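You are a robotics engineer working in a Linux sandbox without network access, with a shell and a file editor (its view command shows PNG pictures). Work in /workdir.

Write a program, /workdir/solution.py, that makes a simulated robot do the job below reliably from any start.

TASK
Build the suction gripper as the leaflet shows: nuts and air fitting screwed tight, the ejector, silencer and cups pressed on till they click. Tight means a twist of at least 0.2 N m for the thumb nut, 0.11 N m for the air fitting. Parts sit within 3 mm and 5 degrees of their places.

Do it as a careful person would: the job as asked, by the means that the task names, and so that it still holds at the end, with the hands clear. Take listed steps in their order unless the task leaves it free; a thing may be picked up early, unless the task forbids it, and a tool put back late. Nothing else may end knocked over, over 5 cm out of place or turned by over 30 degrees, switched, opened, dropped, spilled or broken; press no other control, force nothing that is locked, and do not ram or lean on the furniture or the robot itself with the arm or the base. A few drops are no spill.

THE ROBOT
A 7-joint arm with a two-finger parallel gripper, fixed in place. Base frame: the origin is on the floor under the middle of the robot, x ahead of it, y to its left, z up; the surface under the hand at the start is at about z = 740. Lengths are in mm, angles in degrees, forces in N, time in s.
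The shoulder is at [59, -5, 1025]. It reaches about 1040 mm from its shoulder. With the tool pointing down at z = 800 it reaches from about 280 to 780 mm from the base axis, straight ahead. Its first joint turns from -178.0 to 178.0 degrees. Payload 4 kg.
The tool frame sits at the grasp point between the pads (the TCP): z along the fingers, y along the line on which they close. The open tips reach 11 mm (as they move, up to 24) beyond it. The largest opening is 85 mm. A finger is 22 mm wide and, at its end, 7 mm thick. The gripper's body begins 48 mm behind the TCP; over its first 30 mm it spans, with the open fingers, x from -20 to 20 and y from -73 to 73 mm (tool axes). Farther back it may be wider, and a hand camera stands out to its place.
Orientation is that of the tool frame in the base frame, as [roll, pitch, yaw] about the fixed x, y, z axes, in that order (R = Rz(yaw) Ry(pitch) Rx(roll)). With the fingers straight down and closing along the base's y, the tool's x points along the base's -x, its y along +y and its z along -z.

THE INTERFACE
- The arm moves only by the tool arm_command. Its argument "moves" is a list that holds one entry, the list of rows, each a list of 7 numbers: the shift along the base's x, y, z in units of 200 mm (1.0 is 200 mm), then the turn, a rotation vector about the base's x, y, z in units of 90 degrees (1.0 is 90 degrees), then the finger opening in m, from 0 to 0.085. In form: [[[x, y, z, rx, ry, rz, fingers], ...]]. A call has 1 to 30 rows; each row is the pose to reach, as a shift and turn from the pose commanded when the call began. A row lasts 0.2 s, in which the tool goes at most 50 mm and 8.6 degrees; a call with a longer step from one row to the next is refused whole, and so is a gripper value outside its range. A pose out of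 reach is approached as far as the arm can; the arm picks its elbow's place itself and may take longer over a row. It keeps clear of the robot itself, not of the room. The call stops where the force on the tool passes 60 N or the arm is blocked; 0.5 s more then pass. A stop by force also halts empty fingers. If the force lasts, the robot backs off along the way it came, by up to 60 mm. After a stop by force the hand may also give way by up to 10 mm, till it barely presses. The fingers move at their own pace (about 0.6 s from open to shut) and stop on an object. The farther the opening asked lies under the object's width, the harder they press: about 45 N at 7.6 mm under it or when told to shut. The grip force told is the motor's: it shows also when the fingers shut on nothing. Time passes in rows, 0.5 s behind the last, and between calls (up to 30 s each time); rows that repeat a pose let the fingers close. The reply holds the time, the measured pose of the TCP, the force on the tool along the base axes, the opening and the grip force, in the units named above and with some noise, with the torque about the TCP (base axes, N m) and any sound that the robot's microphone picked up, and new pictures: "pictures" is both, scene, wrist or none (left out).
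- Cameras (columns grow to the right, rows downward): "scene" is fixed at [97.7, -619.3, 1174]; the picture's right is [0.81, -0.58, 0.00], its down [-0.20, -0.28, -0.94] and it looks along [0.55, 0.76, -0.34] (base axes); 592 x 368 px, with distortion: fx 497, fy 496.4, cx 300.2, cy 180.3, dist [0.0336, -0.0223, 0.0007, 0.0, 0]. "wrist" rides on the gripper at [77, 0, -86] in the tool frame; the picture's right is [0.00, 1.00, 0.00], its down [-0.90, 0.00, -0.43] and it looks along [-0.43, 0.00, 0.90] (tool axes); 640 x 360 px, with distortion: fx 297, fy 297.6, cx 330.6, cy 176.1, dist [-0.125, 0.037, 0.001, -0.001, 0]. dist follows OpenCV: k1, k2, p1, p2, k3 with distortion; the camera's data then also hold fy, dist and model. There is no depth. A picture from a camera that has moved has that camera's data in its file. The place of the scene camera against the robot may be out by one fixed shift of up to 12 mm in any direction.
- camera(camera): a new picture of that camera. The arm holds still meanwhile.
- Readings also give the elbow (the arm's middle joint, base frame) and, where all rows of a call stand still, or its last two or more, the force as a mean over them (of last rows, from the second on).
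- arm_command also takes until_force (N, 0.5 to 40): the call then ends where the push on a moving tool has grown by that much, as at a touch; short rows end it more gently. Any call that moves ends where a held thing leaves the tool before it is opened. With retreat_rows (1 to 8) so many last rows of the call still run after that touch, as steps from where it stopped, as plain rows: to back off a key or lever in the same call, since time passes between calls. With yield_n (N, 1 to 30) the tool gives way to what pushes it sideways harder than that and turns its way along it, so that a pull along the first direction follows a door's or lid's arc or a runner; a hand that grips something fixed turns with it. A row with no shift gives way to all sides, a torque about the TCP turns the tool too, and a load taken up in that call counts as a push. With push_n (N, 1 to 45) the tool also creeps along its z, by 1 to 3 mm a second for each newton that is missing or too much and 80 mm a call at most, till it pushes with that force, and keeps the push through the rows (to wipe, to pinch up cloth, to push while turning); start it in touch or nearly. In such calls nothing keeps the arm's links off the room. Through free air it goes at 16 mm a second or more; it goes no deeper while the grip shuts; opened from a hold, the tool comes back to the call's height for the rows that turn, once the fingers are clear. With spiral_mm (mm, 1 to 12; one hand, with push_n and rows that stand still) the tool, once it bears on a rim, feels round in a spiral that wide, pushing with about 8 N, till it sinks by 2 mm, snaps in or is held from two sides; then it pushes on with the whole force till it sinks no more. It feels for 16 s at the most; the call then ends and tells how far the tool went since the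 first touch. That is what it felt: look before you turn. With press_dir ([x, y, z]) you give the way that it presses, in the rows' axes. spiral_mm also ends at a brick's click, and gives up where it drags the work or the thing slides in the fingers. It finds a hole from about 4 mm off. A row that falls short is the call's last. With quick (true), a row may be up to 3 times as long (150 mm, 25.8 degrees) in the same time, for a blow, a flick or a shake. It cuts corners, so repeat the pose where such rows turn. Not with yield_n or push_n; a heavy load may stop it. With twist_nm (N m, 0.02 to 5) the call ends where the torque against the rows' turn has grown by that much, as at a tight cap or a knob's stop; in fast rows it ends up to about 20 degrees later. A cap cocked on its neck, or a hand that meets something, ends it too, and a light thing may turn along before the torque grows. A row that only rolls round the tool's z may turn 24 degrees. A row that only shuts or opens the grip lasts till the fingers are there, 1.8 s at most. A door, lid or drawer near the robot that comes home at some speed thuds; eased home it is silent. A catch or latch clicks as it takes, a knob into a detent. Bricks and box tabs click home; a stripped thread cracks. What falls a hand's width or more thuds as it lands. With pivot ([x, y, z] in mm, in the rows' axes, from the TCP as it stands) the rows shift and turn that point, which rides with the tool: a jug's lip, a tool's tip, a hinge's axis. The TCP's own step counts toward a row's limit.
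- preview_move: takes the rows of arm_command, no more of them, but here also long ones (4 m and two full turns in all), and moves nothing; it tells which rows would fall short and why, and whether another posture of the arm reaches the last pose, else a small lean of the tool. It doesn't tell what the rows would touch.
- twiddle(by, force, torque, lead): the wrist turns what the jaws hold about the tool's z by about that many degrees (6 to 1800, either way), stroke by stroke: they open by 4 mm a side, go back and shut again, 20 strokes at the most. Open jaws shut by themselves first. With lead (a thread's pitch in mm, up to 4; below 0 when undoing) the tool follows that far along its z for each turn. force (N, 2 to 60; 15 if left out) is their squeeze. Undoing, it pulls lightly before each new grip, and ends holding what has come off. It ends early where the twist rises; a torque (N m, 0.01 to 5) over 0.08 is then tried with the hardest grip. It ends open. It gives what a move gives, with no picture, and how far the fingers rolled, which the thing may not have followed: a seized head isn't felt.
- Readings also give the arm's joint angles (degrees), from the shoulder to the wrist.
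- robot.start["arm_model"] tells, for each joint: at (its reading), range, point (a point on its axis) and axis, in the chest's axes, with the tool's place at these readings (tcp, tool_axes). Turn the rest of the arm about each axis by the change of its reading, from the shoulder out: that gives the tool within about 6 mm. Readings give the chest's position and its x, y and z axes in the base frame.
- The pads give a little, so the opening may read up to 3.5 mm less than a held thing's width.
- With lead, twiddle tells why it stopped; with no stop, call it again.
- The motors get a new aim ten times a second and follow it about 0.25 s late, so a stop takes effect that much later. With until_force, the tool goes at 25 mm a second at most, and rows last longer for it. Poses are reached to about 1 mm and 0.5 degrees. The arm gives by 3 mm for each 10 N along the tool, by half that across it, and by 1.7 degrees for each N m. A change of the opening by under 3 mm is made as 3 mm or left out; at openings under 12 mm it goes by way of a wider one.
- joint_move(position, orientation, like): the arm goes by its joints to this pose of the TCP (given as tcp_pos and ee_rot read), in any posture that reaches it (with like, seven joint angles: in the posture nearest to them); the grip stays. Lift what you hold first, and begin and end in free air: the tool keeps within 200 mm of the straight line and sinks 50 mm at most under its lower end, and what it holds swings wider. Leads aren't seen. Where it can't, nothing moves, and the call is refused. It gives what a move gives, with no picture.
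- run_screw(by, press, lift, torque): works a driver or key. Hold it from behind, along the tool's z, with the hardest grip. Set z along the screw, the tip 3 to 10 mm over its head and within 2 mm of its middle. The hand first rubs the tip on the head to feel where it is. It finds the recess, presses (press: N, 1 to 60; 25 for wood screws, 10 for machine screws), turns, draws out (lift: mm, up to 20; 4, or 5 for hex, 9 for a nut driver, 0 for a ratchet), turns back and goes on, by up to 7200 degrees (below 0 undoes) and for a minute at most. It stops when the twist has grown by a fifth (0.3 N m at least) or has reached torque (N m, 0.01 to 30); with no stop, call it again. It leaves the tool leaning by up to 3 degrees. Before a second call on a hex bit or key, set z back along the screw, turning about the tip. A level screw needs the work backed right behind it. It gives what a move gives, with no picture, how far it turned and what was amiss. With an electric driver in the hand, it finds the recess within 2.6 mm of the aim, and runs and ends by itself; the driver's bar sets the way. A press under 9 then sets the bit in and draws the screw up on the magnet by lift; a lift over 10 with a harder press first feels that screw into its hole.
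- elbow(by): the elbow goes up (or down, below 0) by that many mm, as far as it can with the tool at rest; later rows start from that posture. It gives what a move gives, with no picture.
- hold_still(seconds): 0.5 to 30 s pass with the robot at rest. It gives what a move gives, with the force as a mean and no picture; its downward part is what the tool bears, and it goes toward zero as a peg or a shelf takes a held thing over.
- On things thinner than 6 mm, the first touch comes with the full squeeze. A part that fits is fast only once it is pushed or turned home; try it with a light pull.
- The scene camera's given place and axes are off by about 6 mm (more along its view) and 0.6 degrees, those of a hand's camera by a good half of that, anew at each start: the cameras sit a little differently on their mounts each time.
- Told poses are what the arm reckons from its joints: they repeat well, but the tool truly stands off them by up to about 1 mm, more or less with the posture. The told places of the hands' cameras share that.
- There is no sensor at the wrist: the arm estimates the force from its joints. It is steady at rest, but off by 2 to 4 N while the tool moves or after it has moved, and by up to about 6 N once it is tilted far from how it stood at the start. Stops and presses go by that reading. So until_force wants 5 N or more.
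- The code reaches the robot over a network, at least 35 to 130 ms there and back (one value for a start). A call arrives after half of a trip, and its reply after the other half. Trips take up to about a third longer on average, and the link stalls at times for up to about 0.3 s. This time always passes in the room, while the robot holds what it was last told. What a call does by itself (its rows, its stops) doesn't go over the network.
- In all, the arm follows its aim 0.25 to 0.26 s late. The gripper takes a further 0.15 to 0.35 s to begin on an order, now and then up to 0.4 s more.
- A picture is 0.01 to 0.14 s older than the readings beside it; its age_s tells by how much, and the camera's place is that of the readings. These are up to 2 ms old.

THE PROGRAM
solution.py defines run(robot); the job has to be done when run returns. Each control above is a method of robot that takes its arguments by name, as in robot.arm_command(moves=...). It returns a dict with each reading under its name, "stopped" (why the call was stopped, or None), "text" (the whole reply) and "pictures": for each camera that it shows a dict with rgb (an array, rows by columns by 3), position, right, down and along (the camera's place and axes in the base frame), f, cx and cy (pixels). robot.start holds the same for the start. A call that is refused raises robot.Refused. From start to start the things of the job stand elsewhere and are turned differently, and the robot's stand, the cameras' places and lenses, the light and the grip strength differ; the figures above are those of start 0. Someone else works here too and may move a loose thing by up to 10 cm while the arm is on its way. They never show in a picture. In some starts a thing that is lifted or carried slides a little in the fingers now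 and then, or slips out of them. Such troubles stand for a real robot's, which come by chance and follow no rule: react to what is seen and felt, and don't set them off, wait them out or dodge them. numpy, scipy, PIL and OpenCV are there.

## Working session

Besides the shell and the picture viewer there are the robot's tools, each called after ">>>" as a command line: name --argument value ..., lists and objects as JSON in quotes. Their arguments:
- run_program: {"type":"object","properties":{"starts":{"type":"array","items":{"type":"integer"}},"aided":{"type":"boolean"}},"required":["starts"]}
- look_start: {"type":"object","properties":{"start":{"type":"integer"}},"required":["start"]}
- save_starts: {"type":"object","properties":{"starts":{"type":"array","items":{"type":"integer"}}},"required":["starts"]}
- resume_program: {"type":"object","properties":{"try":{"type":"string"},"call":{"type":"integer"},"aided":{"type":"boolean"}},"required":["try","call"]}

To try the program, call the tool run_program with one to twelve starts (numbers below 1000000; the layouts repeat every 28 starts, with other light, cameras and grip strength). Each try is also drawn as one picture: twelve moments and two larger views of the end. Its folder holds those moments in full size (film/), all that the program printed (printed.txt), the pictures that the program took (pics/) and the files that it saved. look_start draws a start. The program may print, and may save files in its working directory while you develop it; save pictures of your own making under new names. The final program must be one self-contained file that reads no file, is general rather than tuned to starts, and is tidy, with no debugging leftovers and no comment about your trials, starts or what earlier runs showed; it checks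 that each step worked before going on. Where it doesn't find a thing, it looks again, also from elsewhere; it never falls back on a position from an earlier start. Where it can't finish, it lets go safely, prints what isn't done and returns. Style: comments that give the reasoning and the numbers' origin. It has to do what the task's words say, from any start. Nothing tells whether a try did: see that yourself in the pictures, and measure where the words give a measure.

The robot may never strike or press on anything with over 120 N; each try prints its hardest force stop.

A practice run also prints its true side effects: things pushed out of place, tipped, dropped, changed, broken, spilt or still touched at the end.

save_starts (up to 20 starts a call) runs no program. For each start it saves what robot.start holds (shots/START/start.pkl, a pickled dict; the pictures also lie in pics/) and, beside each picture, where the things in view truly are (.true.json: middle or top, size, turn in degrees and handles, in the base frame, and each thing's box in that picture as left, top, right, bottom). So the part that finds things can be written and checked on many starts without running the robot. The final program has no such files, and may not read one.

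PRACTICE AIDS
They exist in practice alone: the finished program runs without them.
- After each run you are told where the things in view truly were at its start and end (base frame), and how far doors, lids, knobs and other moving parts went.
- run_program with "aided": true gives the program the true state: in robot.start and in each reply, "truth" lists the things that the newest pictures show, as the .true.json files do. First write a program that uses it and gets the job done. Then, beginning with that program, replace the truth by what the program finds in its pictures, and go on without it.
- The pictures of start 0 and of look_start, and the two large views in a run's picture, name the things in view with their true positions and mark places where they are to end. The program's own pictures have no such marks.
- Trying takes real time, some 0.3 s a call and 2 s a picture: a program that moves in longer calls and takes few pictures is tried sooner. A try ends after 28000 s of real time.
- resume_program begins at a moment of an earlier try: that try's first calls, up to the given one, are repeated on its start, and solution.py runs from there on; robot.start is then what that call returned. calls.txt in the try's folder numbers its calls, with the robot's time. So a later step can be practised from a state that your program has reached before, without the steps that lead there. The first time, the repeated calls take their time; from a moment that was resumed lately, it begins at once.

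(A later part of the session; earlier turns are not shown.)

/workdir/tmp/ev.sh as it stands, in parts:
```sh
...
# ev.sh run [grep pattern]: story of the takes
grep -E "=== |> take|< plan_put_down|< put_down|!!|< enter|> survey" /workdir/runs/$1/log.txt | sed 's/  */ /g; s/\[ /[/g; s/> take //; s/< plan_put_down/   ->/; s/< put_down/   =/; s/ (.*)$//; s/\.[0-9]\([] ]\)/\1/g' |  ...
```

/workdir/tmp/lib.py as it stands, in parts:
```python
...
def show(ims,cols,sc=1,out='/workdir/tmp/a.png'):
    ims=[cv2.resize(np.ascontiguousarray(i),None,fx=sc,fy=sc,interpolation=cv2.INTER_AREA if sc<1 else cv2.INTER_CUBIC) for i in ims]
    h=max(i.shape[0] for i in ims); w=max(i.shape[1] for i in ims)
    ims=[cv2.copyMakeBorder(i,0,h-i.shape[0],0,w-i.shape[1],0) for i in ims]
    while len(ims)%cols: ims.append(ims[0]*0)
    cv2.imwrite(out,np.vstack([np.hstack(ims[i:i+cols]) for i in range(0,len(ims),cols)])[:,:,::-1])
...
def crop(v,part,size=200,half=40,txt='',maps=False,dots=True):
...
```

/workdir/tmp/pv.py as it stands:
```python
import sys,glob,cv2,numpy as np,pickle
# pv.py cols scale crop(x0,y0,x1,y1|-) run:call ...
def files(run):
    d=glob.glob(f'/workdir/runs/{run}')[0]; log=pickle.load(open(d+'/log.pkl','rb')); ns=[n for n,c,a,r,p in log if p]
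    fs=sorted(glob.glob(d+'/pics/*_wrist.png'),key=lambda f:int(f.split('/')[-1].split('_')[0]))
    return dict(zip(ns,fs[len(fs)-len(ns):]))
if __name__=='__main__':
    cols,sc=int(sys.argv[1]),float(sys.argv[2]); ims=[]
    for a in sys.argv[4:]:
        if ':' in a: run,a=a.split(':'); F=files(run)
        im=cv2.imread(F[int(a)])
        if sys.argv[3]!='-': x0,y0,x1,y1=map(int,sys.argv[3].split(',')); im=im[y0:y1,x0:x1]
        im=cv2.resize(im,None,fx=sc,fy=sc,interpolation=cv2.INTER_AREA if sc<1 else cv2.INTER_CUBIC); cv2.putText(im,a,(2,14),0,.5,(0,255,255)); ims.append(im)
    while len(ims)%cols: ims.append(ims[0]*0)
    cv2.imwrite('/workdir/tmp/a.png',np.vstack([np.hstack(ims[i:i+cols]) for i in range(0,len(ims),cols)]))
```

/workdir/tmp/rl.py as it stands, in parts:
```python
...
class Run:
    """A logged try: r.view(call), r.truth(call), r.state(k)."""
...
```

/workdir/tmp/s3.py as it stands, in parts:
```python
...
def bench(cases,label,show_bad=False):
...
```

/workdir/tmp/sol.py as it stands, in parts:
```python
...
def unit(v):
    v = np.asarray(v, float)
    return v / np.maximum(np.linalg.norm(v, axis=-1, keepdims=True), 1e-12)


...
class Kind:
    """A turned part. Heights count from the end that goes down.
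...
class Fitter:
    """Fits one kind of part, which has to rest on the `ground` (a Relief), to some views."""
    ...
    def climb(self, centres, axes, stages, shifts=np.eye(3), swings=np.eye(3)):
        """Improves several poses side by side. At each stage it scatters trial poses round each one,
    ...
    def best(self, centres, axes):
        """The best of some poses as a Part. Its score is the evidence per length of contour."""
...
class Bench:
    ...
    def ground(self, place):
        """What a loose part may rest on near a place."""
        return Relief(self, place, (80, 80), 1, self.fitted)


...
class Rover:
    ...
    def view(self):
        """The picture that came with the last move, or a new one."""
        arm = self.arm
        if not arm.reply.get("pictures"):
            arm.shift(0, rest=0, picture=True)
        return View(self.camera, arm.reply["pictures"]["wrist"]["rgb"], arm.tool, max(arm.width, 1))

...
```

View /workdir/tmp/a.png

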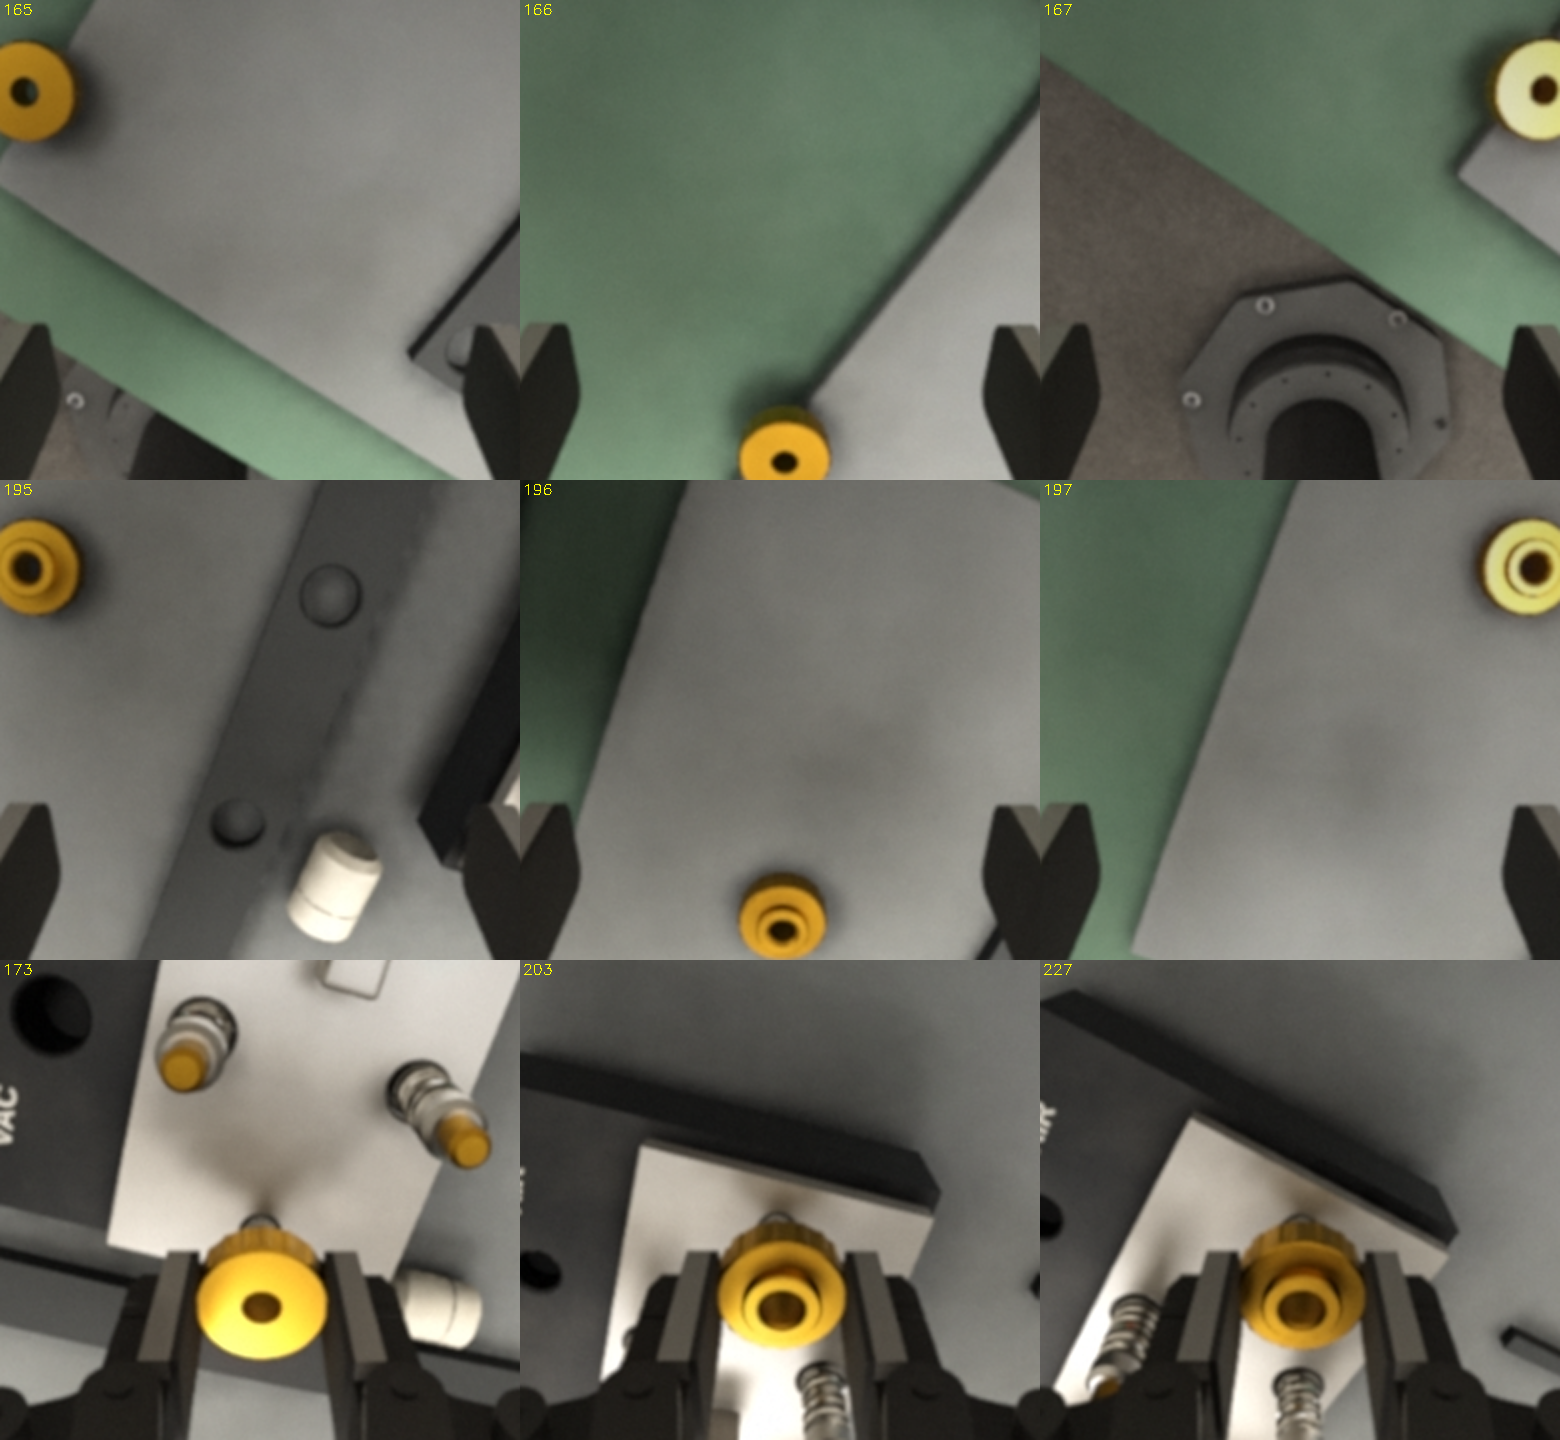

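```bash
cd /workdir; python3 tmp/pv.py 3 1 - 022_start147:182 183 184 && cat tmp/rl.py tmp/lib.py && cat exp/dev.py
```

```text
from lib import *
from pv import files
import json
_d=open('/workdir/exp/dev.py').read(); exec(_d[_d.index('def dump_state'):_d.index('def run(')])
class Run:
    """A logged try: r.view(call), r.truth(call), r.state(k)."""
    def __init__(s,name,state=None):
        s.dir=glob.glob(f'/workdir/runs/{name}')[0]; s.F=files(name); s.log={l[0]:l for l in pickle.load(open(s.dir+'/log.pkl','rb'))}
        ks=sorted(int(f.split('_')[-1][:-4]) for f in glob.glob(s.dir+'/state_*.pkl')); s.ks=ks; s.state(state or ks[0])
    def state(s,k):
        st=pickle.load(open(f'{s.dir}/state_{k}.pkl','rb'))[1]
        s.camera=Camera.__new__(Camera); s.camera.focal,s.camera.middle,s.camera.dist=st['lens']; s.bench=Bench(); load_state(s,st)
        s.arm=Arm.__new__(Arm); s.arm.shoulder,s.arm.upper_arm,s.arm.forearm,s.arm.hand=st['geo']; s.arm.pos=np.array([500,0,900.]); s.arm.rot=hand_down(0.)
    def view(s,n):
        o=s.log[n][3]; return View(s.camera,cv2.imread(s.F[n])[:,:,::-1],tool_of(o),max(1,o['grip_width']))
    def truth(s,n,name=''): return [t for t in s.log[n][3].get('truth',[]) if name in t['name']]
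import sys,glob,pickle,os,time
os.system("rm -f /workdir/tmp/a.png")
src=''.join(open(f).read() for f in sorted(glob.glob('/workdir/src/*.py')))
open('/workdir/tmp/sol.py','w').write(src)
from sol import *
np.set_printoptions(suppress=True,precision=2,linewidth=200,legacy='1.25')
def tool_of(o): return Frame(o['tcp_pos'],Rotation.from_euler('xyz',o['ee_rot'],degrees=True).as_matrix())
def load_log(path):
    log=pickle.load(open(glob.glob(f'/workdir/runs/{path}/log.pkl')[0],'rb'))
    st=log[0][1]; cam=Camera(st['pictures']['wrist'],tool_of(st)); V=[]; truth={}
    for tag,o in log:
        if 'wrist' in o.get('pictures',{}):
            v=View(cam,o['pictures']['wrist']['rgb'],tool_of(o),max(1,o['grip_width'])); v.tag=tag; v.truth=o.get('truth') or []; V.append(v)
            for th in v.truth:
                k=[k for k in truth if k[0]==th['name'] and norm(np.array(k[1])-th['centre'])<8]
                if k: del truth[k[0]]
                truth[(th['name'],tuple(th['centre']))]=th
    return log,V,cam,list(truth.values())
def show(ims,cols,sc=1,out='/workdir/tmp/a.png'):
    ims=[cv2.resize(np.ascontiguousarray(i),None,fx=sc,fy=sc,interpolation=cv2.INTER_AREA if sc<1 else cv2.INTER_CUBIC) for i in ims]
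    h=max(i.shape[0] for i in ims); w=max(i.shape[1] for i in ims)
    ims=[cv2.copyMakeBorder(i,0,h-i.shape[0],0,w-i.shape[1],0) for i in ims]
    while len(ims)%cols: ims.append(ims[0]*0)
    cv2.imwrite(out,np.vstack([np.hstack(ims[i:i+cols]) for i in range(0,len(ims),cols)])[:,:,::-1])
KN={'bronze filter':'FILTER','cup stem':'STEM','thumb nut':'NUT','air fitting':'FITTING','ejector cartridge':'EJECTOR','silencer':'SILENCER','suction cup':'CUP'}
def kind_of(t): return globals().get(KN.get(t['name'],''))
def crop(v,part,size=200,half=40,txt='',maps=False,dots=True):
    c=part.centre; p=v.project(c); s=size/2/(297/v.eye.to_local(c)[2]*half)
    A=np.array([[s,0,size/2-p[0]*s],[0,s,size/2-p[1]*s]])
    im=cv2.warpAffine(v.rgb if not maps else np.dstack([(v.maps(part.kind.colour)[...,0]*255).astype('u1')]*3),A,(size,size),flags=cv2.INTER_CUBIC)
    k=part.kind; k.evidence(v,c[None],part.axis[None],1)
    cam=v.eye; cl=cam.to_local(c); a=part.axis@cam.axes; ac=unit(np.cross(a,cl)); F=np.stack([ac,np.cross(a,ac),a]); i=int(round(angle(a,-cl)/10))
    for q,sh in zip(v.camera.pixels(k.contours[0][i]@F+cl),k.contours[2][i]):
        if dots: cv2.circle(im,tuple(np.round((A@[*q,1])*4).astype(int)),4,[(255,0,255),(255,0,0),(0,255,255)][int(sh)],-1,cv2.LINE_AA,2)
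    cv2.putText(im,txt,(2,12),0,0.42,(255,255,0)); return im
def ortho(V,g):
    best=np.full(g.shape[:2],-9.); im=np.zeros(g.shape[:2]+(3,),'u1')
    for v in V:
        px=v.project(g); w=np.where(v.sees(g),-norm(v.eye.origin-g)/1000,-9); m=w>best; im[m]=sample(v.rgb,px)[m]; best=np.maximum(best,w)
    return np.ascontiguousarray(im[::-1,::-1])
class FakeRobot:
    """Kinematics-free stand-in: replays pictures in order."""
    class Refused(Exception): pass
    def __init__(s,log): s.start=log[0][1]; s.pics=[o for t,o in log[1:] if o.get('pictures')]; s.last=s.start
    def arm_command(s,moves,pictures='none',**k):
        rows=np.array(moves[0]); d=np.diff(np.vstack([np.zeros(7),rows]),axis=0); R=Rotation.from_rotvec(np.vstack([np.zeros(3),rows[:,3:6]*90]),degrees=True)
        assert norm(d[:,:3]).max()*200<=50 and np.degrees((R[1:]*R[:-1].inv()).magnitude()).max()<=8.6 and len(rows)<=30
        if pictures!='none': s.last=s.pics.pop(0)
        else:
            t=tool_of(s.last); s.last=dict(s.last,tcp_pos=t.origin+rows[-1,:3]*200,ee_rot=Rotation.from_matrix(R[-1].as_matrix()@t.axes).as_euler('xyz',degrees=True))
        return s.last


# ================================================================ development wrapper
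real_run = run
import builtins, pickle, time, os, traceback, functools
np.set_printoptions(suppress=True, precision=1, linewidth=200, legacy='1.25')
DEV = dict(resume=None, first=0, last=99, skip=())
#CONFIG


def dump_state(b):
    be = b.bench
    P = lambda p: (p.kind.name, p.centre, p.axis, p.score)
    F = lambda f: None if f is None else (f.origin, f.axes)
    return dict(mount=F(b.camera.mount), neutral=b.camera.neutral, board=F(be.board.frame), manifold=F(be.manifold.frame), plate=F(be.plate.frame),
                loose=[P(p) for p in be.loose], seats=[SEATS.index(p) for p in be.mounted], clamped=be.clamped, clutter=be.clutter,
                lens=(b.camera.focal, b.camera.middle, b.camera.dist), geo=(b.arm.shoulder, b.arm.upper_arm, b.arm.forearm, b.arm.hand),
                extra={k: getattr(b, k) for k in getattr(b, 'KEEP', ()) if hasattr(b, k)})


def load_state(b, s):
    be = b.bench
    P = lambda t: Part([k for k in KINDS if k.name == t[0]][0], *t[1:])
    b.camera.mount, b.camera.neutral = Frame(*s['mount']), s['neutral']
    be.board.frame, be.manifold.frame, be.plate.frame = Frame(*s['board']), Frame(*s['manifold']), Frame(*s['plate'])
    be.loose, be.mounted, be.clamped, be.clutter = [P(t) for t in s['loose']], [SEATS[k] for k in s.get('seats', [])], s['clamped'], s['clutter']
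    be.follow_manifold()
    for k, v in s['extra'].items():
        setattr(b, k, v)


def brief(x):
    if isinstance(x, Part): return f"<{x.kind.name} {x.centre} ax{np.round(x.axis*100).astype(int)} s{x.score:.2f}>"
    if isinstance(x, Grasp): return f"<G{x.purpose} {x.pos} lean{angle(x.rot[:,2],-UP):.0f} yaw{lean_and_yaw(x.rot)[1]:.0f} w{x.width:.0f}/{x.opening:.0f} c{x.cost:.1f} d{x.drop:.1f}>"
    if isinstance(x, Kind): return x.name
    if isinstance(x, Seat): return f'{x.kind.name} {x.place}'
    if isinstance(x, np.ndarray): return str(x) if x.ndim == 1 and x.size < 8 else '.'
    if isinstance(x, (float, np.floating)): return f"{x:.2f}"
    if isinstance(x, (tuple, list)) and len(x) < 5: return '(' + ','.join(brief(y) for y in x) + ')'
    if isinstance(x, (int, str, bool, np.bool_)) or x is None: return str(x)
    return '.'


def run(robot):
    out = open('log.txt', 'w', buffering=1); log = []; t0 = time.time(); n = [0]; depth = [0]; events = []
    def say(*a): builtins.print(' ' * depth[0] + ' '.join(map(str, a)), file=out)
    state = None
    if DEV['resume']:
        n[0], state = pickle.loads(DEV['resume'])
        robot.start.setdefault('arm_model', state['model']); robot.start['pictures'] = dict(wrist=state['picture'])
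    start = robot.start
    plain = Arm.call
    def call(self, control, **a):
        n[0] += 1
        plain(self, control, **a); r = self.reply
        log.append((n[0], control, a, {k: v for k, v in r.items() if k != 'pictures'}, bool(r.get('pictures'))))
        known = ('time_s', 'tcp_pos', 'ee_rot', 'wrist_force', 'mean force', 'torque', 'grip_width', 'grasp_force', 'joint angles', 'elbow', 'chest', 'joints allow', 'truth', 'pictures', 'text', 'stopped')
        more = {k: v for k, v in r.items() if not k.startswith(known)}
        say(f"#{n[0]} t{r['time_s']}", control[:5], len(a['moves'][0]) if 'moves' in a else '', {k: v for k, v in a.items() if k not in ('moves', 'pictures')} or '',
            self.pos, 'F', self.force, f"w{self.width} g{r['grasp_force']}", f"Tz{r['torque'][2]} yaw{r['ee_rot'][2]}" if control == 'twiddle' or 'twist_nm' in a else '', 'PIC' if r.get('pictures') else '', more or '', (r['stopped'] or '')[:150])
        return r
    Arm.call = call
    def trace(owner, name, args=True):
        f = owner[name] if isinstance(owner, dict) else getattr(owner, name)
        @functools.wraps(f)
        def g(*a, **k):
            if args: say('>', name, *[brief(x) for x in a if brief(x) != '.'])
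            depth[0] += 1
            try:
                r = f(*a, **k)
            except (Mishap, Unfinished) as e:
                if not getattr(e, 'told', 0): say('!!', name, repr(e)); events.append(f"#{n[0]} {str(e)[-22:]}"); e.told = 1
                raise
            finally:
                depth[0] -= 1
            if brief(r) not in ('None', '.'): say('<', name, brief(r))
            return r
        owner.__setitem__(name, g) if isinstance(owner, dict) else setattr(owner, name, g)
    for name in TRACED: 
        if hasattr(Builder, name): trace(Builder, name)
    for name in ('plan_grasp', 'plan_put_down'): trace(globals(), name, False)
    fit = Slab.fit
    def slab_fit(self, views, *a, **k):
        r = fit(self, views, *a, **k); say('slab', self.half, len(views), self.frame.origin, f"yaw{self.frame.yaw:.2f} tilt{angle(self.frame.axes[:,2],UP):.1f} share{r:.2f}"); return r
    Slab.fit = slab_fit
    find = Bench.find_parts
    def find_parts(self, views, centre, radius, *a, **k):
        t = time.time(); old = list(self.loose); got = find(self, views, centre, radius, *a, **k)
        say(f"found {time.time()-t:.0f}s", *[brief(p) for p in self.loose if p not in old], '| gone', *[p.kind.name for p in old if p not in self.loose]); return got
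    Bench.find_parts = find_parts
    plain_next, plain_init, steps, B = Builder.next_step, Builder.__init__, [DEV['first']], []
    def init(self, robot):
        plain_init(self, robot); B.append(self)
        if state:
            load_state(self, state); self.arm.shoulder, self.arm.upper_arm, self.arm.forearm, self.arm.hand = state['geo']
    def next_step(self):
        step = plain_next(self)
        if self.bench.clutter is not None and not self.troubled:
            pickle.dump((n[0], dict(dump_state(self), model=start['arm_model'], picture={k: v for k, v in start['pictures']['wrist'].items() if k != 'rgb'})), open(f'state_{steps[0]}.pkl', 'wb'))
        if step is None or len(self.bench.mounted) >= DEV['last']: return None
        say('=== STEP', steps[0], step[0].__name__, *map(brief, step[1:])); steps[0] += 1
        return step
    Builder.__init__, Builder.next_step = init, next_step
    showing = Part.showing
    def shown(self, view):
        r = showing(self, view); out.write(f' [{self.kind.name[:4]} {r:.2f}]'); return r
    Part.showing = shown
    globals()['print'] = lambda *a: (say('PRINT', *a), a[0].startswith('Mishap') or builtins.print(*a))
    try:
        real_run(robot)
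    except Exception as e:
        say(traceback.format_exc()); builtins.print('CRASH', repr(e)[:200])
    finally:
        pickle.dump(log, open('log.pkl', 'wb'))
        builtins.print(f"seats {len(B[0].bench.mounted)} real {time.time()-t0:.0f}", '; '.join(events)[:300])


TRACED = ['inspect', 'choose', 'fetch', 'take', 'put_down', 'hover', 'enter', 'recover', 'survey', 'audit', 'screw', 'press', 'lay_plate', 'grip_handle', 'find_plate', 'in_the_way', 'calibrate']
```

View /workdir/tmp/a.png

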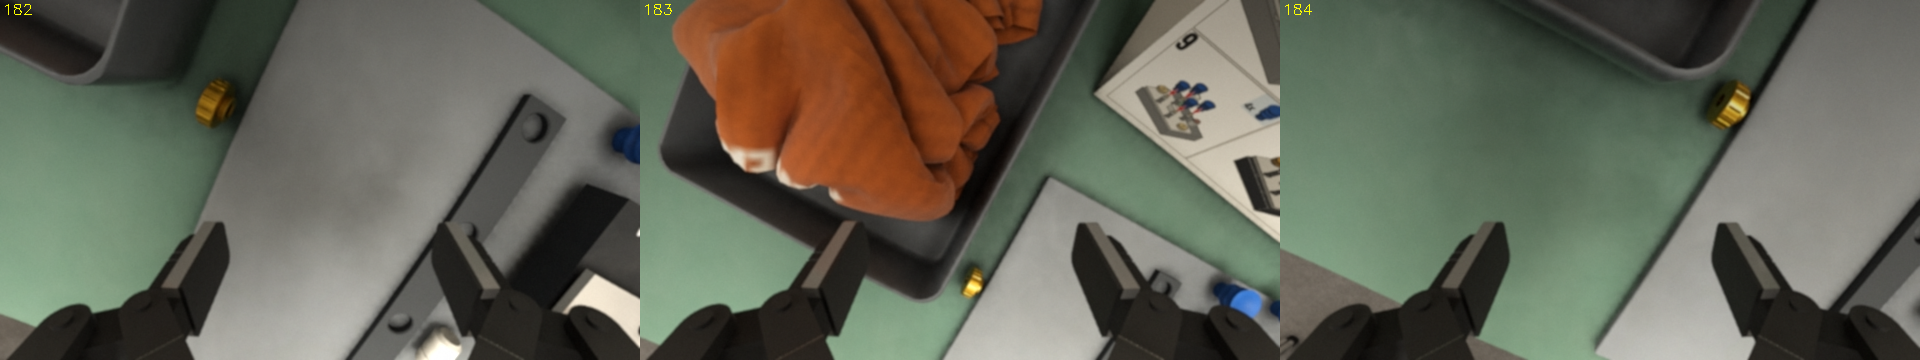

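```bash
cd /workdir && cat src/65_plan.py
```

```text
# ---------------------------------------------------------------- choosing grasps

# What a grasp is for: to fit the part, to stand it up on the board, or to lay it there so that
# the next grasp can stand it up.
FIT, STAND, LAY = 0, 1, 2

# Grasps are ranked by a cost in which one more setting down and taking up counts 12. A tight spot,
# a poor hold or a joint near its end each add a share of that.


class Grasp:
    """A pose of the hand, with the width of what it takes and the opening it comes with."""

    def __init__(self, pos, rot, width, opening, cost, purpose=FIT, drop=0.0):
        self.pos, self.rot, self.width, self.opening = pos, rot, width, opening
        self.cost, self.purpose, self.drop = cost, purpose, drop


def ways_in(rot):
    """The steepest direction along which open fingers slide past what is between them."""
    return unit(UP - rot[..., 2:, 1] * rot[..., 1])


def doubt_of(points):
    """The clearance that points of the hand keep from the ground: the hand's shape is known
    best at the tips."""
    return np.interp(points[:, 2], [-50, 5], [5, 1.2])


class Room:
    """Rates poses of the hand near a place by the room round it and by the arm's reach."""

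    # Cost by the margin (mm) that is kept from the sides of known things, and from the larger
    # things' guessed shape, which the hand may feel its way into if there is no other way.
    # That shape is mapped at its foot, and the bin's rim stands out some 20 mm farther.
    KNOWN = {0: 7, 1.5: 4, 3: 2, 6: 0.7, 12: 0}
    GUESSED = {-30: 16, -16: 11, -6: 6, 3: 2, 12: 0.5, 24: 0}

    def __init__(self, arm, bench, centre, half=(260, 260), cell=1.0, leave_out=()):
        self.arm = arm
        parts = [part for part in bench.loose + bench.fitted if part not in leave_out]
        slabs = [slab for slab in (bench.board, bench.manifold, bench.plate) if slab not in leave_out]
        self.known = Relief(bench, centre, half, cell, parts, slabs)
        self.guessed = Relief(bench, centre, np.add(half, 100), 3, [], [], clutter=True)

    def is_clear(self, points):
        """Whether the hand may go to these points without feeling its way."""
        return self.known.rise(points, 3) < 0 and self.guessed.rise(points, 24) < 0

    def reach_cost(self, pos, rot):
        stretch, _, roll = self.arm.posture(pos, rot)
        cost = 3 * ramp(stretch, 0.92, 0.98) + 3 * ramp(stretch, 0.42, STRETCH[0]) + 2 * ramp(np.abs(roll), 110, 158)
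        return np.where(self.arm.reaches(pos, rot) & self.arm.reaches(pos + 30 * ways_in(rot), rot), cost, np.inf)

    def room_cost(self, pos, rot, points):
        """For poses of a hand that has these points, on the last 20 mm of its way in."""
        cost = np.zeros(len(pos))
        tips = np.flatnonzero(points[:, 2] > points[:, 2].max() - 5)
        for first in range(0, len(pos), 200000 // len(points)):
            batch = slice(first, first + 200000 // len(points))
            placed = pos[batch, None] + points @ rot[batch].transpose(0, 2, 1) - doubt_of(points)[:, None] * UP
            placed = np.hstack([placed] + [placed[:, tips] + back * ways_in(rot[batch])[:, None] for back in (8, 20)])
            for relief, prices, worst in ((self.known, self.KNOWN, np.inf), (self.guessed, self.GUESSED, 25)):
                cells, price = relief.cells(placed), np.full(len(placed), worst, float)
                for margin in prices:
                    price[(relief.with_margin(margin)[cells] < placed[..., 2]).all(1)] = prices[margin]
                cost[batch] += price
        return cost

    def cost(self, pos, rot, width, opening):
        """The whole cost of poses at which the fingers move between two openings."""
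        cost = self.reach_cost(pos, rot)
        fine = np.isfinite(cost)
        shut = hand_points(width)
        cost[fine] += self.room_cost(pos[fine], rot[fine], np.vstack([hand_points(opening), shut[shut[:, 2] > 10]]))
        return cost


@cache
def holds_for(kind):
    """Ways in which a part can sit between the pads, its axis slanting in their plane: the axis
    and the middle in tool axes, the width, the cost, the purpose and the drop at letting go."""
    places = np.linspace(-1, 1, 31) * min(30, kind.length + 1)
    slant, x, z = map(np.ravel, np.meshgrid(np.arange(-180, 180, 10), places, places))
    axes = np.column_stack([np.sin(np.radians(slant)), 0 * x, -np.cos(np.radians(slant))])
    heights = np.arange(0.25, kind.length, 0.5)
    radii = kind.radius_at(heights)
    line = np.column_stack([x, z])[:, None] + (heights - kind.length / 2)[:, None] * axes[:, None, ::2]
    outside = np.maximum(np.abs(line[..., 0]) - 11, line[..., 1])     # of the pad; z counts from its tip
    radius = np.max(radii * (outside < 1.5), 1)
    touching = (outside < -1) & (radii > radius[:, None] - kind.give)
    contact = 0.5 * touching.sum(1)
    good = contact >= 4
    axes, radius, contact, touching = axes[good], radius[good], contact[good], touching[good]
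    widths = 2 * np.round(radius * 2) / 2
    centres = np.column_stack([x[good], 0 * radius, z[good] + tip_reach(widths)])
    off_middle = np.abs(np.sum(touching * (heights - kind.length / 2), 1) / touching.sum(1))
    deepest = -np.min(np.where(touching, outside[good], 0), 1)
    cost = 5 * ramp(contact, 13, 4) + 0.06 * off_middle + 2 * ramp(deepest, 6, 1)
    # How far the hand would reach below the part when that stands on the board, or lies on it.
    sides = np.cross(axes, [0, 1, 0]) * -np.sign(axes[:, :1] + 1e-9)
    ups = axes * np.where(kind.either_end & (axes[:, 2:] > 0), -1, 1)
    below = np.zeros((2, len(axes)))
    for width in np.unique(widths):
        corners = np.vstack([box_corners(box) for box in hand_boxes(width)])
        for row, (up, depth) in enumerate(((ups, kind.length / 2), (sides, kind.radius))):
            lowest = np.min(up @ corners.T - 1.5 * doubt_of(corners), 1) - np.sum(up * centres, 1)
            below[row, widths == width] = np.maximum(-lowest - depth, 0)[widths == width]
    stands = below[0] <= kind.may_drop
    drops = np.where(stands, below[0], below[1])
    cost += np.where(stands, 12 + 4 * ramp(ups[:, 2], -0.7, 0), 24) + 0.4 * drops
    good = stands | (below[1] <= 3)
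    return [column[good] for column in (axes, centres, widths, cost, np.where(stands, STAND, LAY), drops)]


def turns_that_align(tool_axes, axis, closing):
    """Orientations of the tool that bring axes in its xz plane onto `axis`, its y onto `closing`."""
    y = np.broadcast_to([0.0, 1.0, 0.0], tool_axes.shape)
    there = np.stack(np.broadcast_arrays(axis, closing, np.cross(axis, closing)), -1)
    return there @ np.stack([tool_axes, y, np.cross(tool_axes, y)], -2)


def cost_of_repeating(pos, rot, failed):
    """Keeps poses of the hand away from the grasps that have failed."""
    return sum(10 * ((angle(rot[..., 2], grasp.rot[:, 2]) < 12) & (np.abs(rot[..., 1] @ grasp.rot[:, 1]) > 0.95)
                     & (norm(pos - grasp.pos) < 25)) for grasp in failed)


def grasp_by_ends(room, part, failed):
    """For a part that lies close along a wall; it serves only to lay the part elsewhere."""
    if abs(part.axis[2]) > 0.72:
        return None
    width = part.kind.length
    side, lean, x, depth = map(np.ravel, np.meshgrid((-1, 1), np.arange(-60, 61, 10), (-7, 0, 7), (2, 4, 5.5)))
    closing = np.outer(side, part.axis)
    along = turn(np.outer(lean, part.axis)) @ -unit(UP - part.axis[2] * part.axis)
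    rot = np.stack([np.cross(closing, along), closing, along], -1)
    pos = part.centre - np.einsum("nij,nj->ni", rot, np.column_stack([x, 0 * x, tip_reach(width) - depth]))
    cost = (40 + 0.03 * np.abs(lean) + 0.2 * np.abs(x) - depth + cost_of_repeating(pos, rot, failed)
            + room.cost(pos, rot, width, width + 11))
    k = cost.argmin()
    return Grasp(pos[k], rot[k], width, width + 11, cost[k], LAY) if np.isfinite(cost[k]) else None


def plan_grasp(room, part, failed, lean=0.0):
    """The cheapest grasp of a loose part. One that stands is taken for fitting by a hand with that lean."""
    kind = part.kind
    axes, centres, widths, costs, purposes, drops = holds_for(kind)
    if part.stands:
        for rank, height in enumerate(kind.grips):
            width = 2 * kind.radius_at(np.arange(height, kind.length, 0.25)).max()
            axis = hand_down(0.0, lean)[2]
            centre = tip_reach(width) * UP + (kind.length / 2 - height - 11 * abs(axis[0])) * axis
            axes, centres = np.vstack([axes, axis]), np.vstack([centres, centre])
            widths, costs = np.append(widths, width), np.append(costs, 0.7 * rank)
            purposes, drops = np.append(purposes, FIT), np.append(drops, 0)
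    # Each hold is tried all round the part's axis, where the fingers close within 46 degrees of level
    # and point at least 27 degrees down.
    level = unit(np.cross(part.axis, UP + 1e-6))
    closings = heading(np.arange(0, 360, 15)) @ np.array([level, np.cross(part.axis, level), UP])
    closings = closings[np.abs(closings[:, 2]) < 0.72]
    slants, slant_of = np.unique(np.round(axes, 6), axis=0, return_inverse=True)
    turns = turns_that_align(slants[:, None], part.axis, closings)
    holds, ways = np.nonzero(turns[slant_of.ravel(), :, 2, 2] < -0.45)
    rot = turns[slant_of.ravel()[holds], ways]
    pos = part.centre - np.einsum("nij,nj->ni", rot, centres[holds])
    base = costs[holds] + 3 * np.abs(rot[:, 2, 1]) + 1.5 * (1 - rot[:, 2, 2] ** 2)
    base += cost_of_repeating(pos, rot, failed)
    best, reach = grasp_by_ends(room, part, failed), room.reach_cost(pos, rot)
    for width in np.unique(widths):
        for gap, price in ((13, 0), (7, 2)):
            # The tips alone sort out most; of each orientation the best three are then rated in full.
            picks = np.flatnonzero((widths[holds] == width) & (base + reach + price < (best.cost if best else np.inf)))
            pads = [*hand_boxes(width + gap)[[0, 6]], *hand_boxes(width)[[0, 6]]]
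            tips = np.vstack([box_corners(pad)[1::2] for pad in pads])
            rough = base[picks] + room.room_cost(pos[picks], rot[picks], tips)
            family = (slant_of.ravel()[holds[picks]] * 24 + ways[picks])[np.isfinite(rough)]
            picks, rough = picks[np.isfinite(rough)], rough[np.isfinite(rough)]
            order = np.lexsort((rough, family))
            picks = picks[order[np.arange(len(order)) - np.searchsorted(family[order], family[order]) < 3]]
            total = base[picks] + price + room.cost(pos[picks], rot[picks], width, width + gap)
            if len(picks) and total.min() < (best.cost if best else np.inf):
                k = picks[total.argmin()]
                best = Grasp(pos[k], rot[k], width, width + gap, total.min(), purposes[holds[k]], drops[holds[k]])
    return best


def cost_of_raising(room, kind, centres, axes):
    """How hard it is to take parts that lie level so that they can be stood up: the hand has to
    come over their upper ends, at about 50 degrees to their axes."""
    choices = []
    for side in (-1, 1):
        rot = turns_that_align(turn([0, -50 * side, 0]) @ -UP, axes, side * np.cross(axes, UP))
        choices.append(room.cost(centres + 5 * UP - 22 * rot[..., 2], rot, 2 * kind.radius, 2 * kind.radius + 13))
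    return np.min(choices, 0)


def plan_put_down(arm, bench, held, grasp):
    """The hand's pose that stands or lays a held part on a free spot of the board."""
    board = bench.board.frame
    room = Room(arm, bench, board.origin, (380, 520), 2.0)
    flat = np.abs(room.known.heights - board.origin[2]) < 1.5
    space = 2 * cv2.distanceTransform(flat.astype(np.uint8), cv2.DIST_L2, 5)[::9, ::9].ravel()
    spots = room.known.grid[::9, ::9].reshape(-1, 3) + 10 * UP
    reach = norm((spots - arm.shoulder)[:, :2])
    # A good spot has room for the next grasp, is near, and lies where an upright hand reaches with ease.
    price = (8 * ramp(space, 65, 15) + 0.005 * norm(spots - arm.pos)
             + 5 * ramp(reach, 620, 700) + 3 * ramp(reach, 420, 320) + 99 * (space < held.kind.radius + 5))
    best = np.argsort(price)[:60]
    closings, opening = heading(np.arange(0, 360, 15)), max(2 * held.kind.radius, grasp.width) + 12
    if grasp.purpose != LAY:
        rot, height = turns_that_align(held.axis, UP, closings), held.kind.length / 2
    elif held.axis[1]:                       # held by its ends
        rot, height = hand_down(bearing(closings)), held.kind.radius
    else:
        axes = np.cross(UP, closings) * np.sign(held.axis[0])
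        rot, height = turns_that_align(held.axis, axes, closings), held.kind.radius
    spot, way = np.repeat(best, len(rot)), np.tile(np.arange(len(rot)), len(best))
    pos = spots[spot] + (height + grasp.drop) * UP - rot[way] @ held.centre
    turning = 0.004 * norm(turn_vector(rot @ arm.rot.T))
    total = price[spot] + room.cost(pos, rot[way], grasp.width, opening) + turning[way]
    if grasp.purpose == LAY:
        total += np.minimum(cost_of_raising(room, held.kind, spots[spot] + height * UP, rot[way] @ held.axis), 30)
    k = total.argmin()
    return Grasp(pos[k], rot[way[k]], grasp.width, opening, total[k], grasp.purpose, grasp.drop)
```

```bash
cd /workdir/tmp && cat > nut1.py <<'E'
from rl import *
r=Run('022_start147',11)
import sol
def trial(rc,hc,R=13.5):
    return Kind("thumb nut","gold",9,[(0,rc),(hc,rc),(hc,R),(14,R)],grips=(5.5,7),holes=[(0,4),(14,4)],may_drop=6)
K=trial(7.5,4)
ims=[]
for calls,c,a in (((182,183,184),[648.9,304.5,753.8],[0.03,1,0]),((195,196,197),[624.2,217,757],[0,0,-1]),((165,166,167),[476.4,289.6,757],[0,0,1])):
    V=[r.view(n) for n in calls]
    f=Fitter(K,V,r.bench.ground(np.array(c)))
    p=f.best(*f.climb(np.array([c],float),unit(np.array([a],float)),f.COARSE[3:]+f.FINE))
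    print(p.centre,p.axis,p.score)
    ims+=[crop(v,p,300,22,dots=d) for d in (False,True) for v in V]
show(ims,6)
E
python3 nut1.py
```

```text
[649.09 305.16 754.01] [-0.01  1.   -0.  ] 0.3355464065009343
[624.09 217.1  757.6 ] [-0.03  0.01 -1.  ] 0.47173717071192384
[476.6  289.84 757.66] [ 0.07 -0.03  1.  ] 0.5120329328870248
```

View /workdir/tmp/a.png

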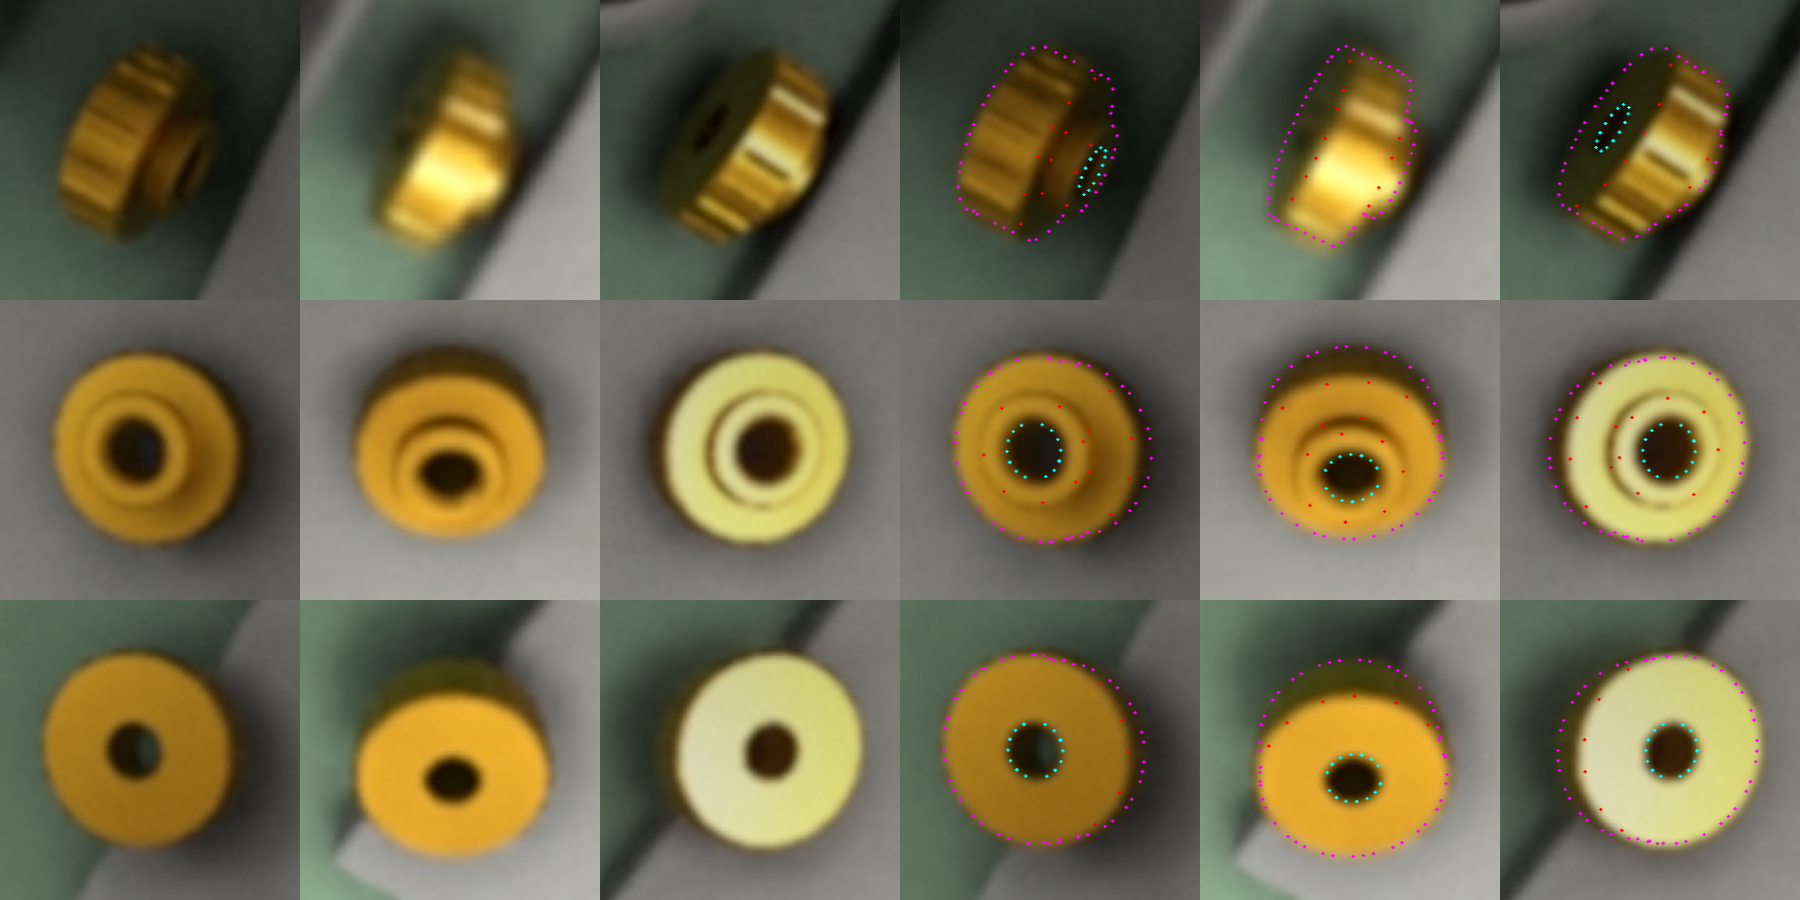

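```bash
cd /workdir && for s in 143 144 154; do echo == $s; grep -n "!!\|=== STEP" runs/022_start$s/log.txt | sed 's/ \[[a-z ]* [0-9.na]*\]//g' | cut -c1-110 | tr '\n' ';' | sed 's/=== STEP//g'; echo; done
```

```text
== 143
1: 0 take_stock;44: 1 fit filter (-32, 4.5);74: 2 fit filter (32, 4.5);109: 3 fit filter (-32, -47.5);143: 4 fit filter (32, -47.5);170: 5 fit stem (-32, 4.5);200: 6 fit stem (32, 4.5);229: 7 fit stem (-32, -47.5);257: 8 fit stem (32, -47.5);334: !! enter Mishap('the part does not find its seat');336: 9 clear_up;359: 10 fit stem (32, -47.5);387: 11 fit_plate;410: 12 fit thumb nut (-78, -21.5);444: 13 fit thumb nut (78, -21.5);544: !! enter Mishap('the part does not find its seat');546: 14 clear_up;570: 15 fit thumb nut (78, -21.5);603: 16 fit air fitting (40, 41.5);622:  !! take Mishap('the fingers do not hold what they should');646:  !! put_down Mishap('stopped in row 13: the held thing left the tool; the commanded pose is now the measu;713: 17 fit ejector (-40, 41.5);728:  !! take Mishap('the hand met something');804: 18 fit silencer (-40, 41.5);878: 19 fit cup (-32, 4.5);911: 20 fit cup (32, 4.5);945: 21 fit cup (-32, -47.5);976: 22 fit cup (32, -47.5);1008: 23 audit;
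== 144
1: 0 take_stock;44: 1 fit filter (-32, 4.5);74: 2 fit filter (32, 4.5);103: 3 fit filter (-32, -47.5);131: 4 fit filter (32, -47.5);178: 5 fit stem (-32, 4.5);208: 6 fit stem (32, 4.5);237: 7 fit stem (-32, -47.5);285: 8 fit stem (32, -47.5);332: 9 fit_plate;419:  !! enter Mishap('the part does not find its seat');424: 10 clear_up;445: 11 fit_plate;466: 12 fit thumb nut (-78, -21.5);500: 13 fit thumb nut (78, -21.5);547: !! enter Mishap('the part does not find its seat');549: 14 clear_up;573: 15 fit thumb nut (78, -21.5);606: 16 fit air fitting (40, 41.5);661: 17 fit ejector (-40, 41.5);723: 18 fit silencer (-40, 41.5);797: 19 fit cup (-32, 4.5);832: 20 fit cup (32, 4.5);866: 21 fit cup (-32, -47.5);900: 22 fit cup (32, -47.5);953: 23 audit;
== 154
1: 0 take_stock;45: 1 fit filter (-32, 4.5);75: 2 fit filter (32, 4.5);104: 3 fit filter (-32, -47.5);132: 4 fit filter (32, -47.5);179: 5 fit stem (-32, 4.5);209: 6 fit stem (32, 4.5);238: 7 fit stem (-32, -47.5);356: !! enter Mishap('the part does not find its seat');358: 8 clear_up;381: 9 fit stem (-32, -47.5);409: 10 fit stem (32, -47.5);476: 11 fit_plate;498: 12 fit thumb nut (-78, -21.5);533: 13 fit thumb nut (78, -21.5);586: 14 fit air fitting (40, 41.5);640: 15 fit ejector (-40, 41.5);694: 16 fit silencer (-40, 41.5);761: !! enter Mishap('the part does not find its seat');763: 17 clear_up;788: 18 fit silencer (-40, 41.5);819: 19 fit cup (-32, 4.5);842: !! hover Mishap('stopped in row 7: the held thing left the tool; the commanded pose is now the measured o;844: 20 clear_up;862: 21 fit cup (-32, 4.5);896: 22 fit cup (32, 4.5);930: 23 fit cup (-32, -47.5);1004: 24 fit cup (32, -47.5);1037: 25 audit;
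```

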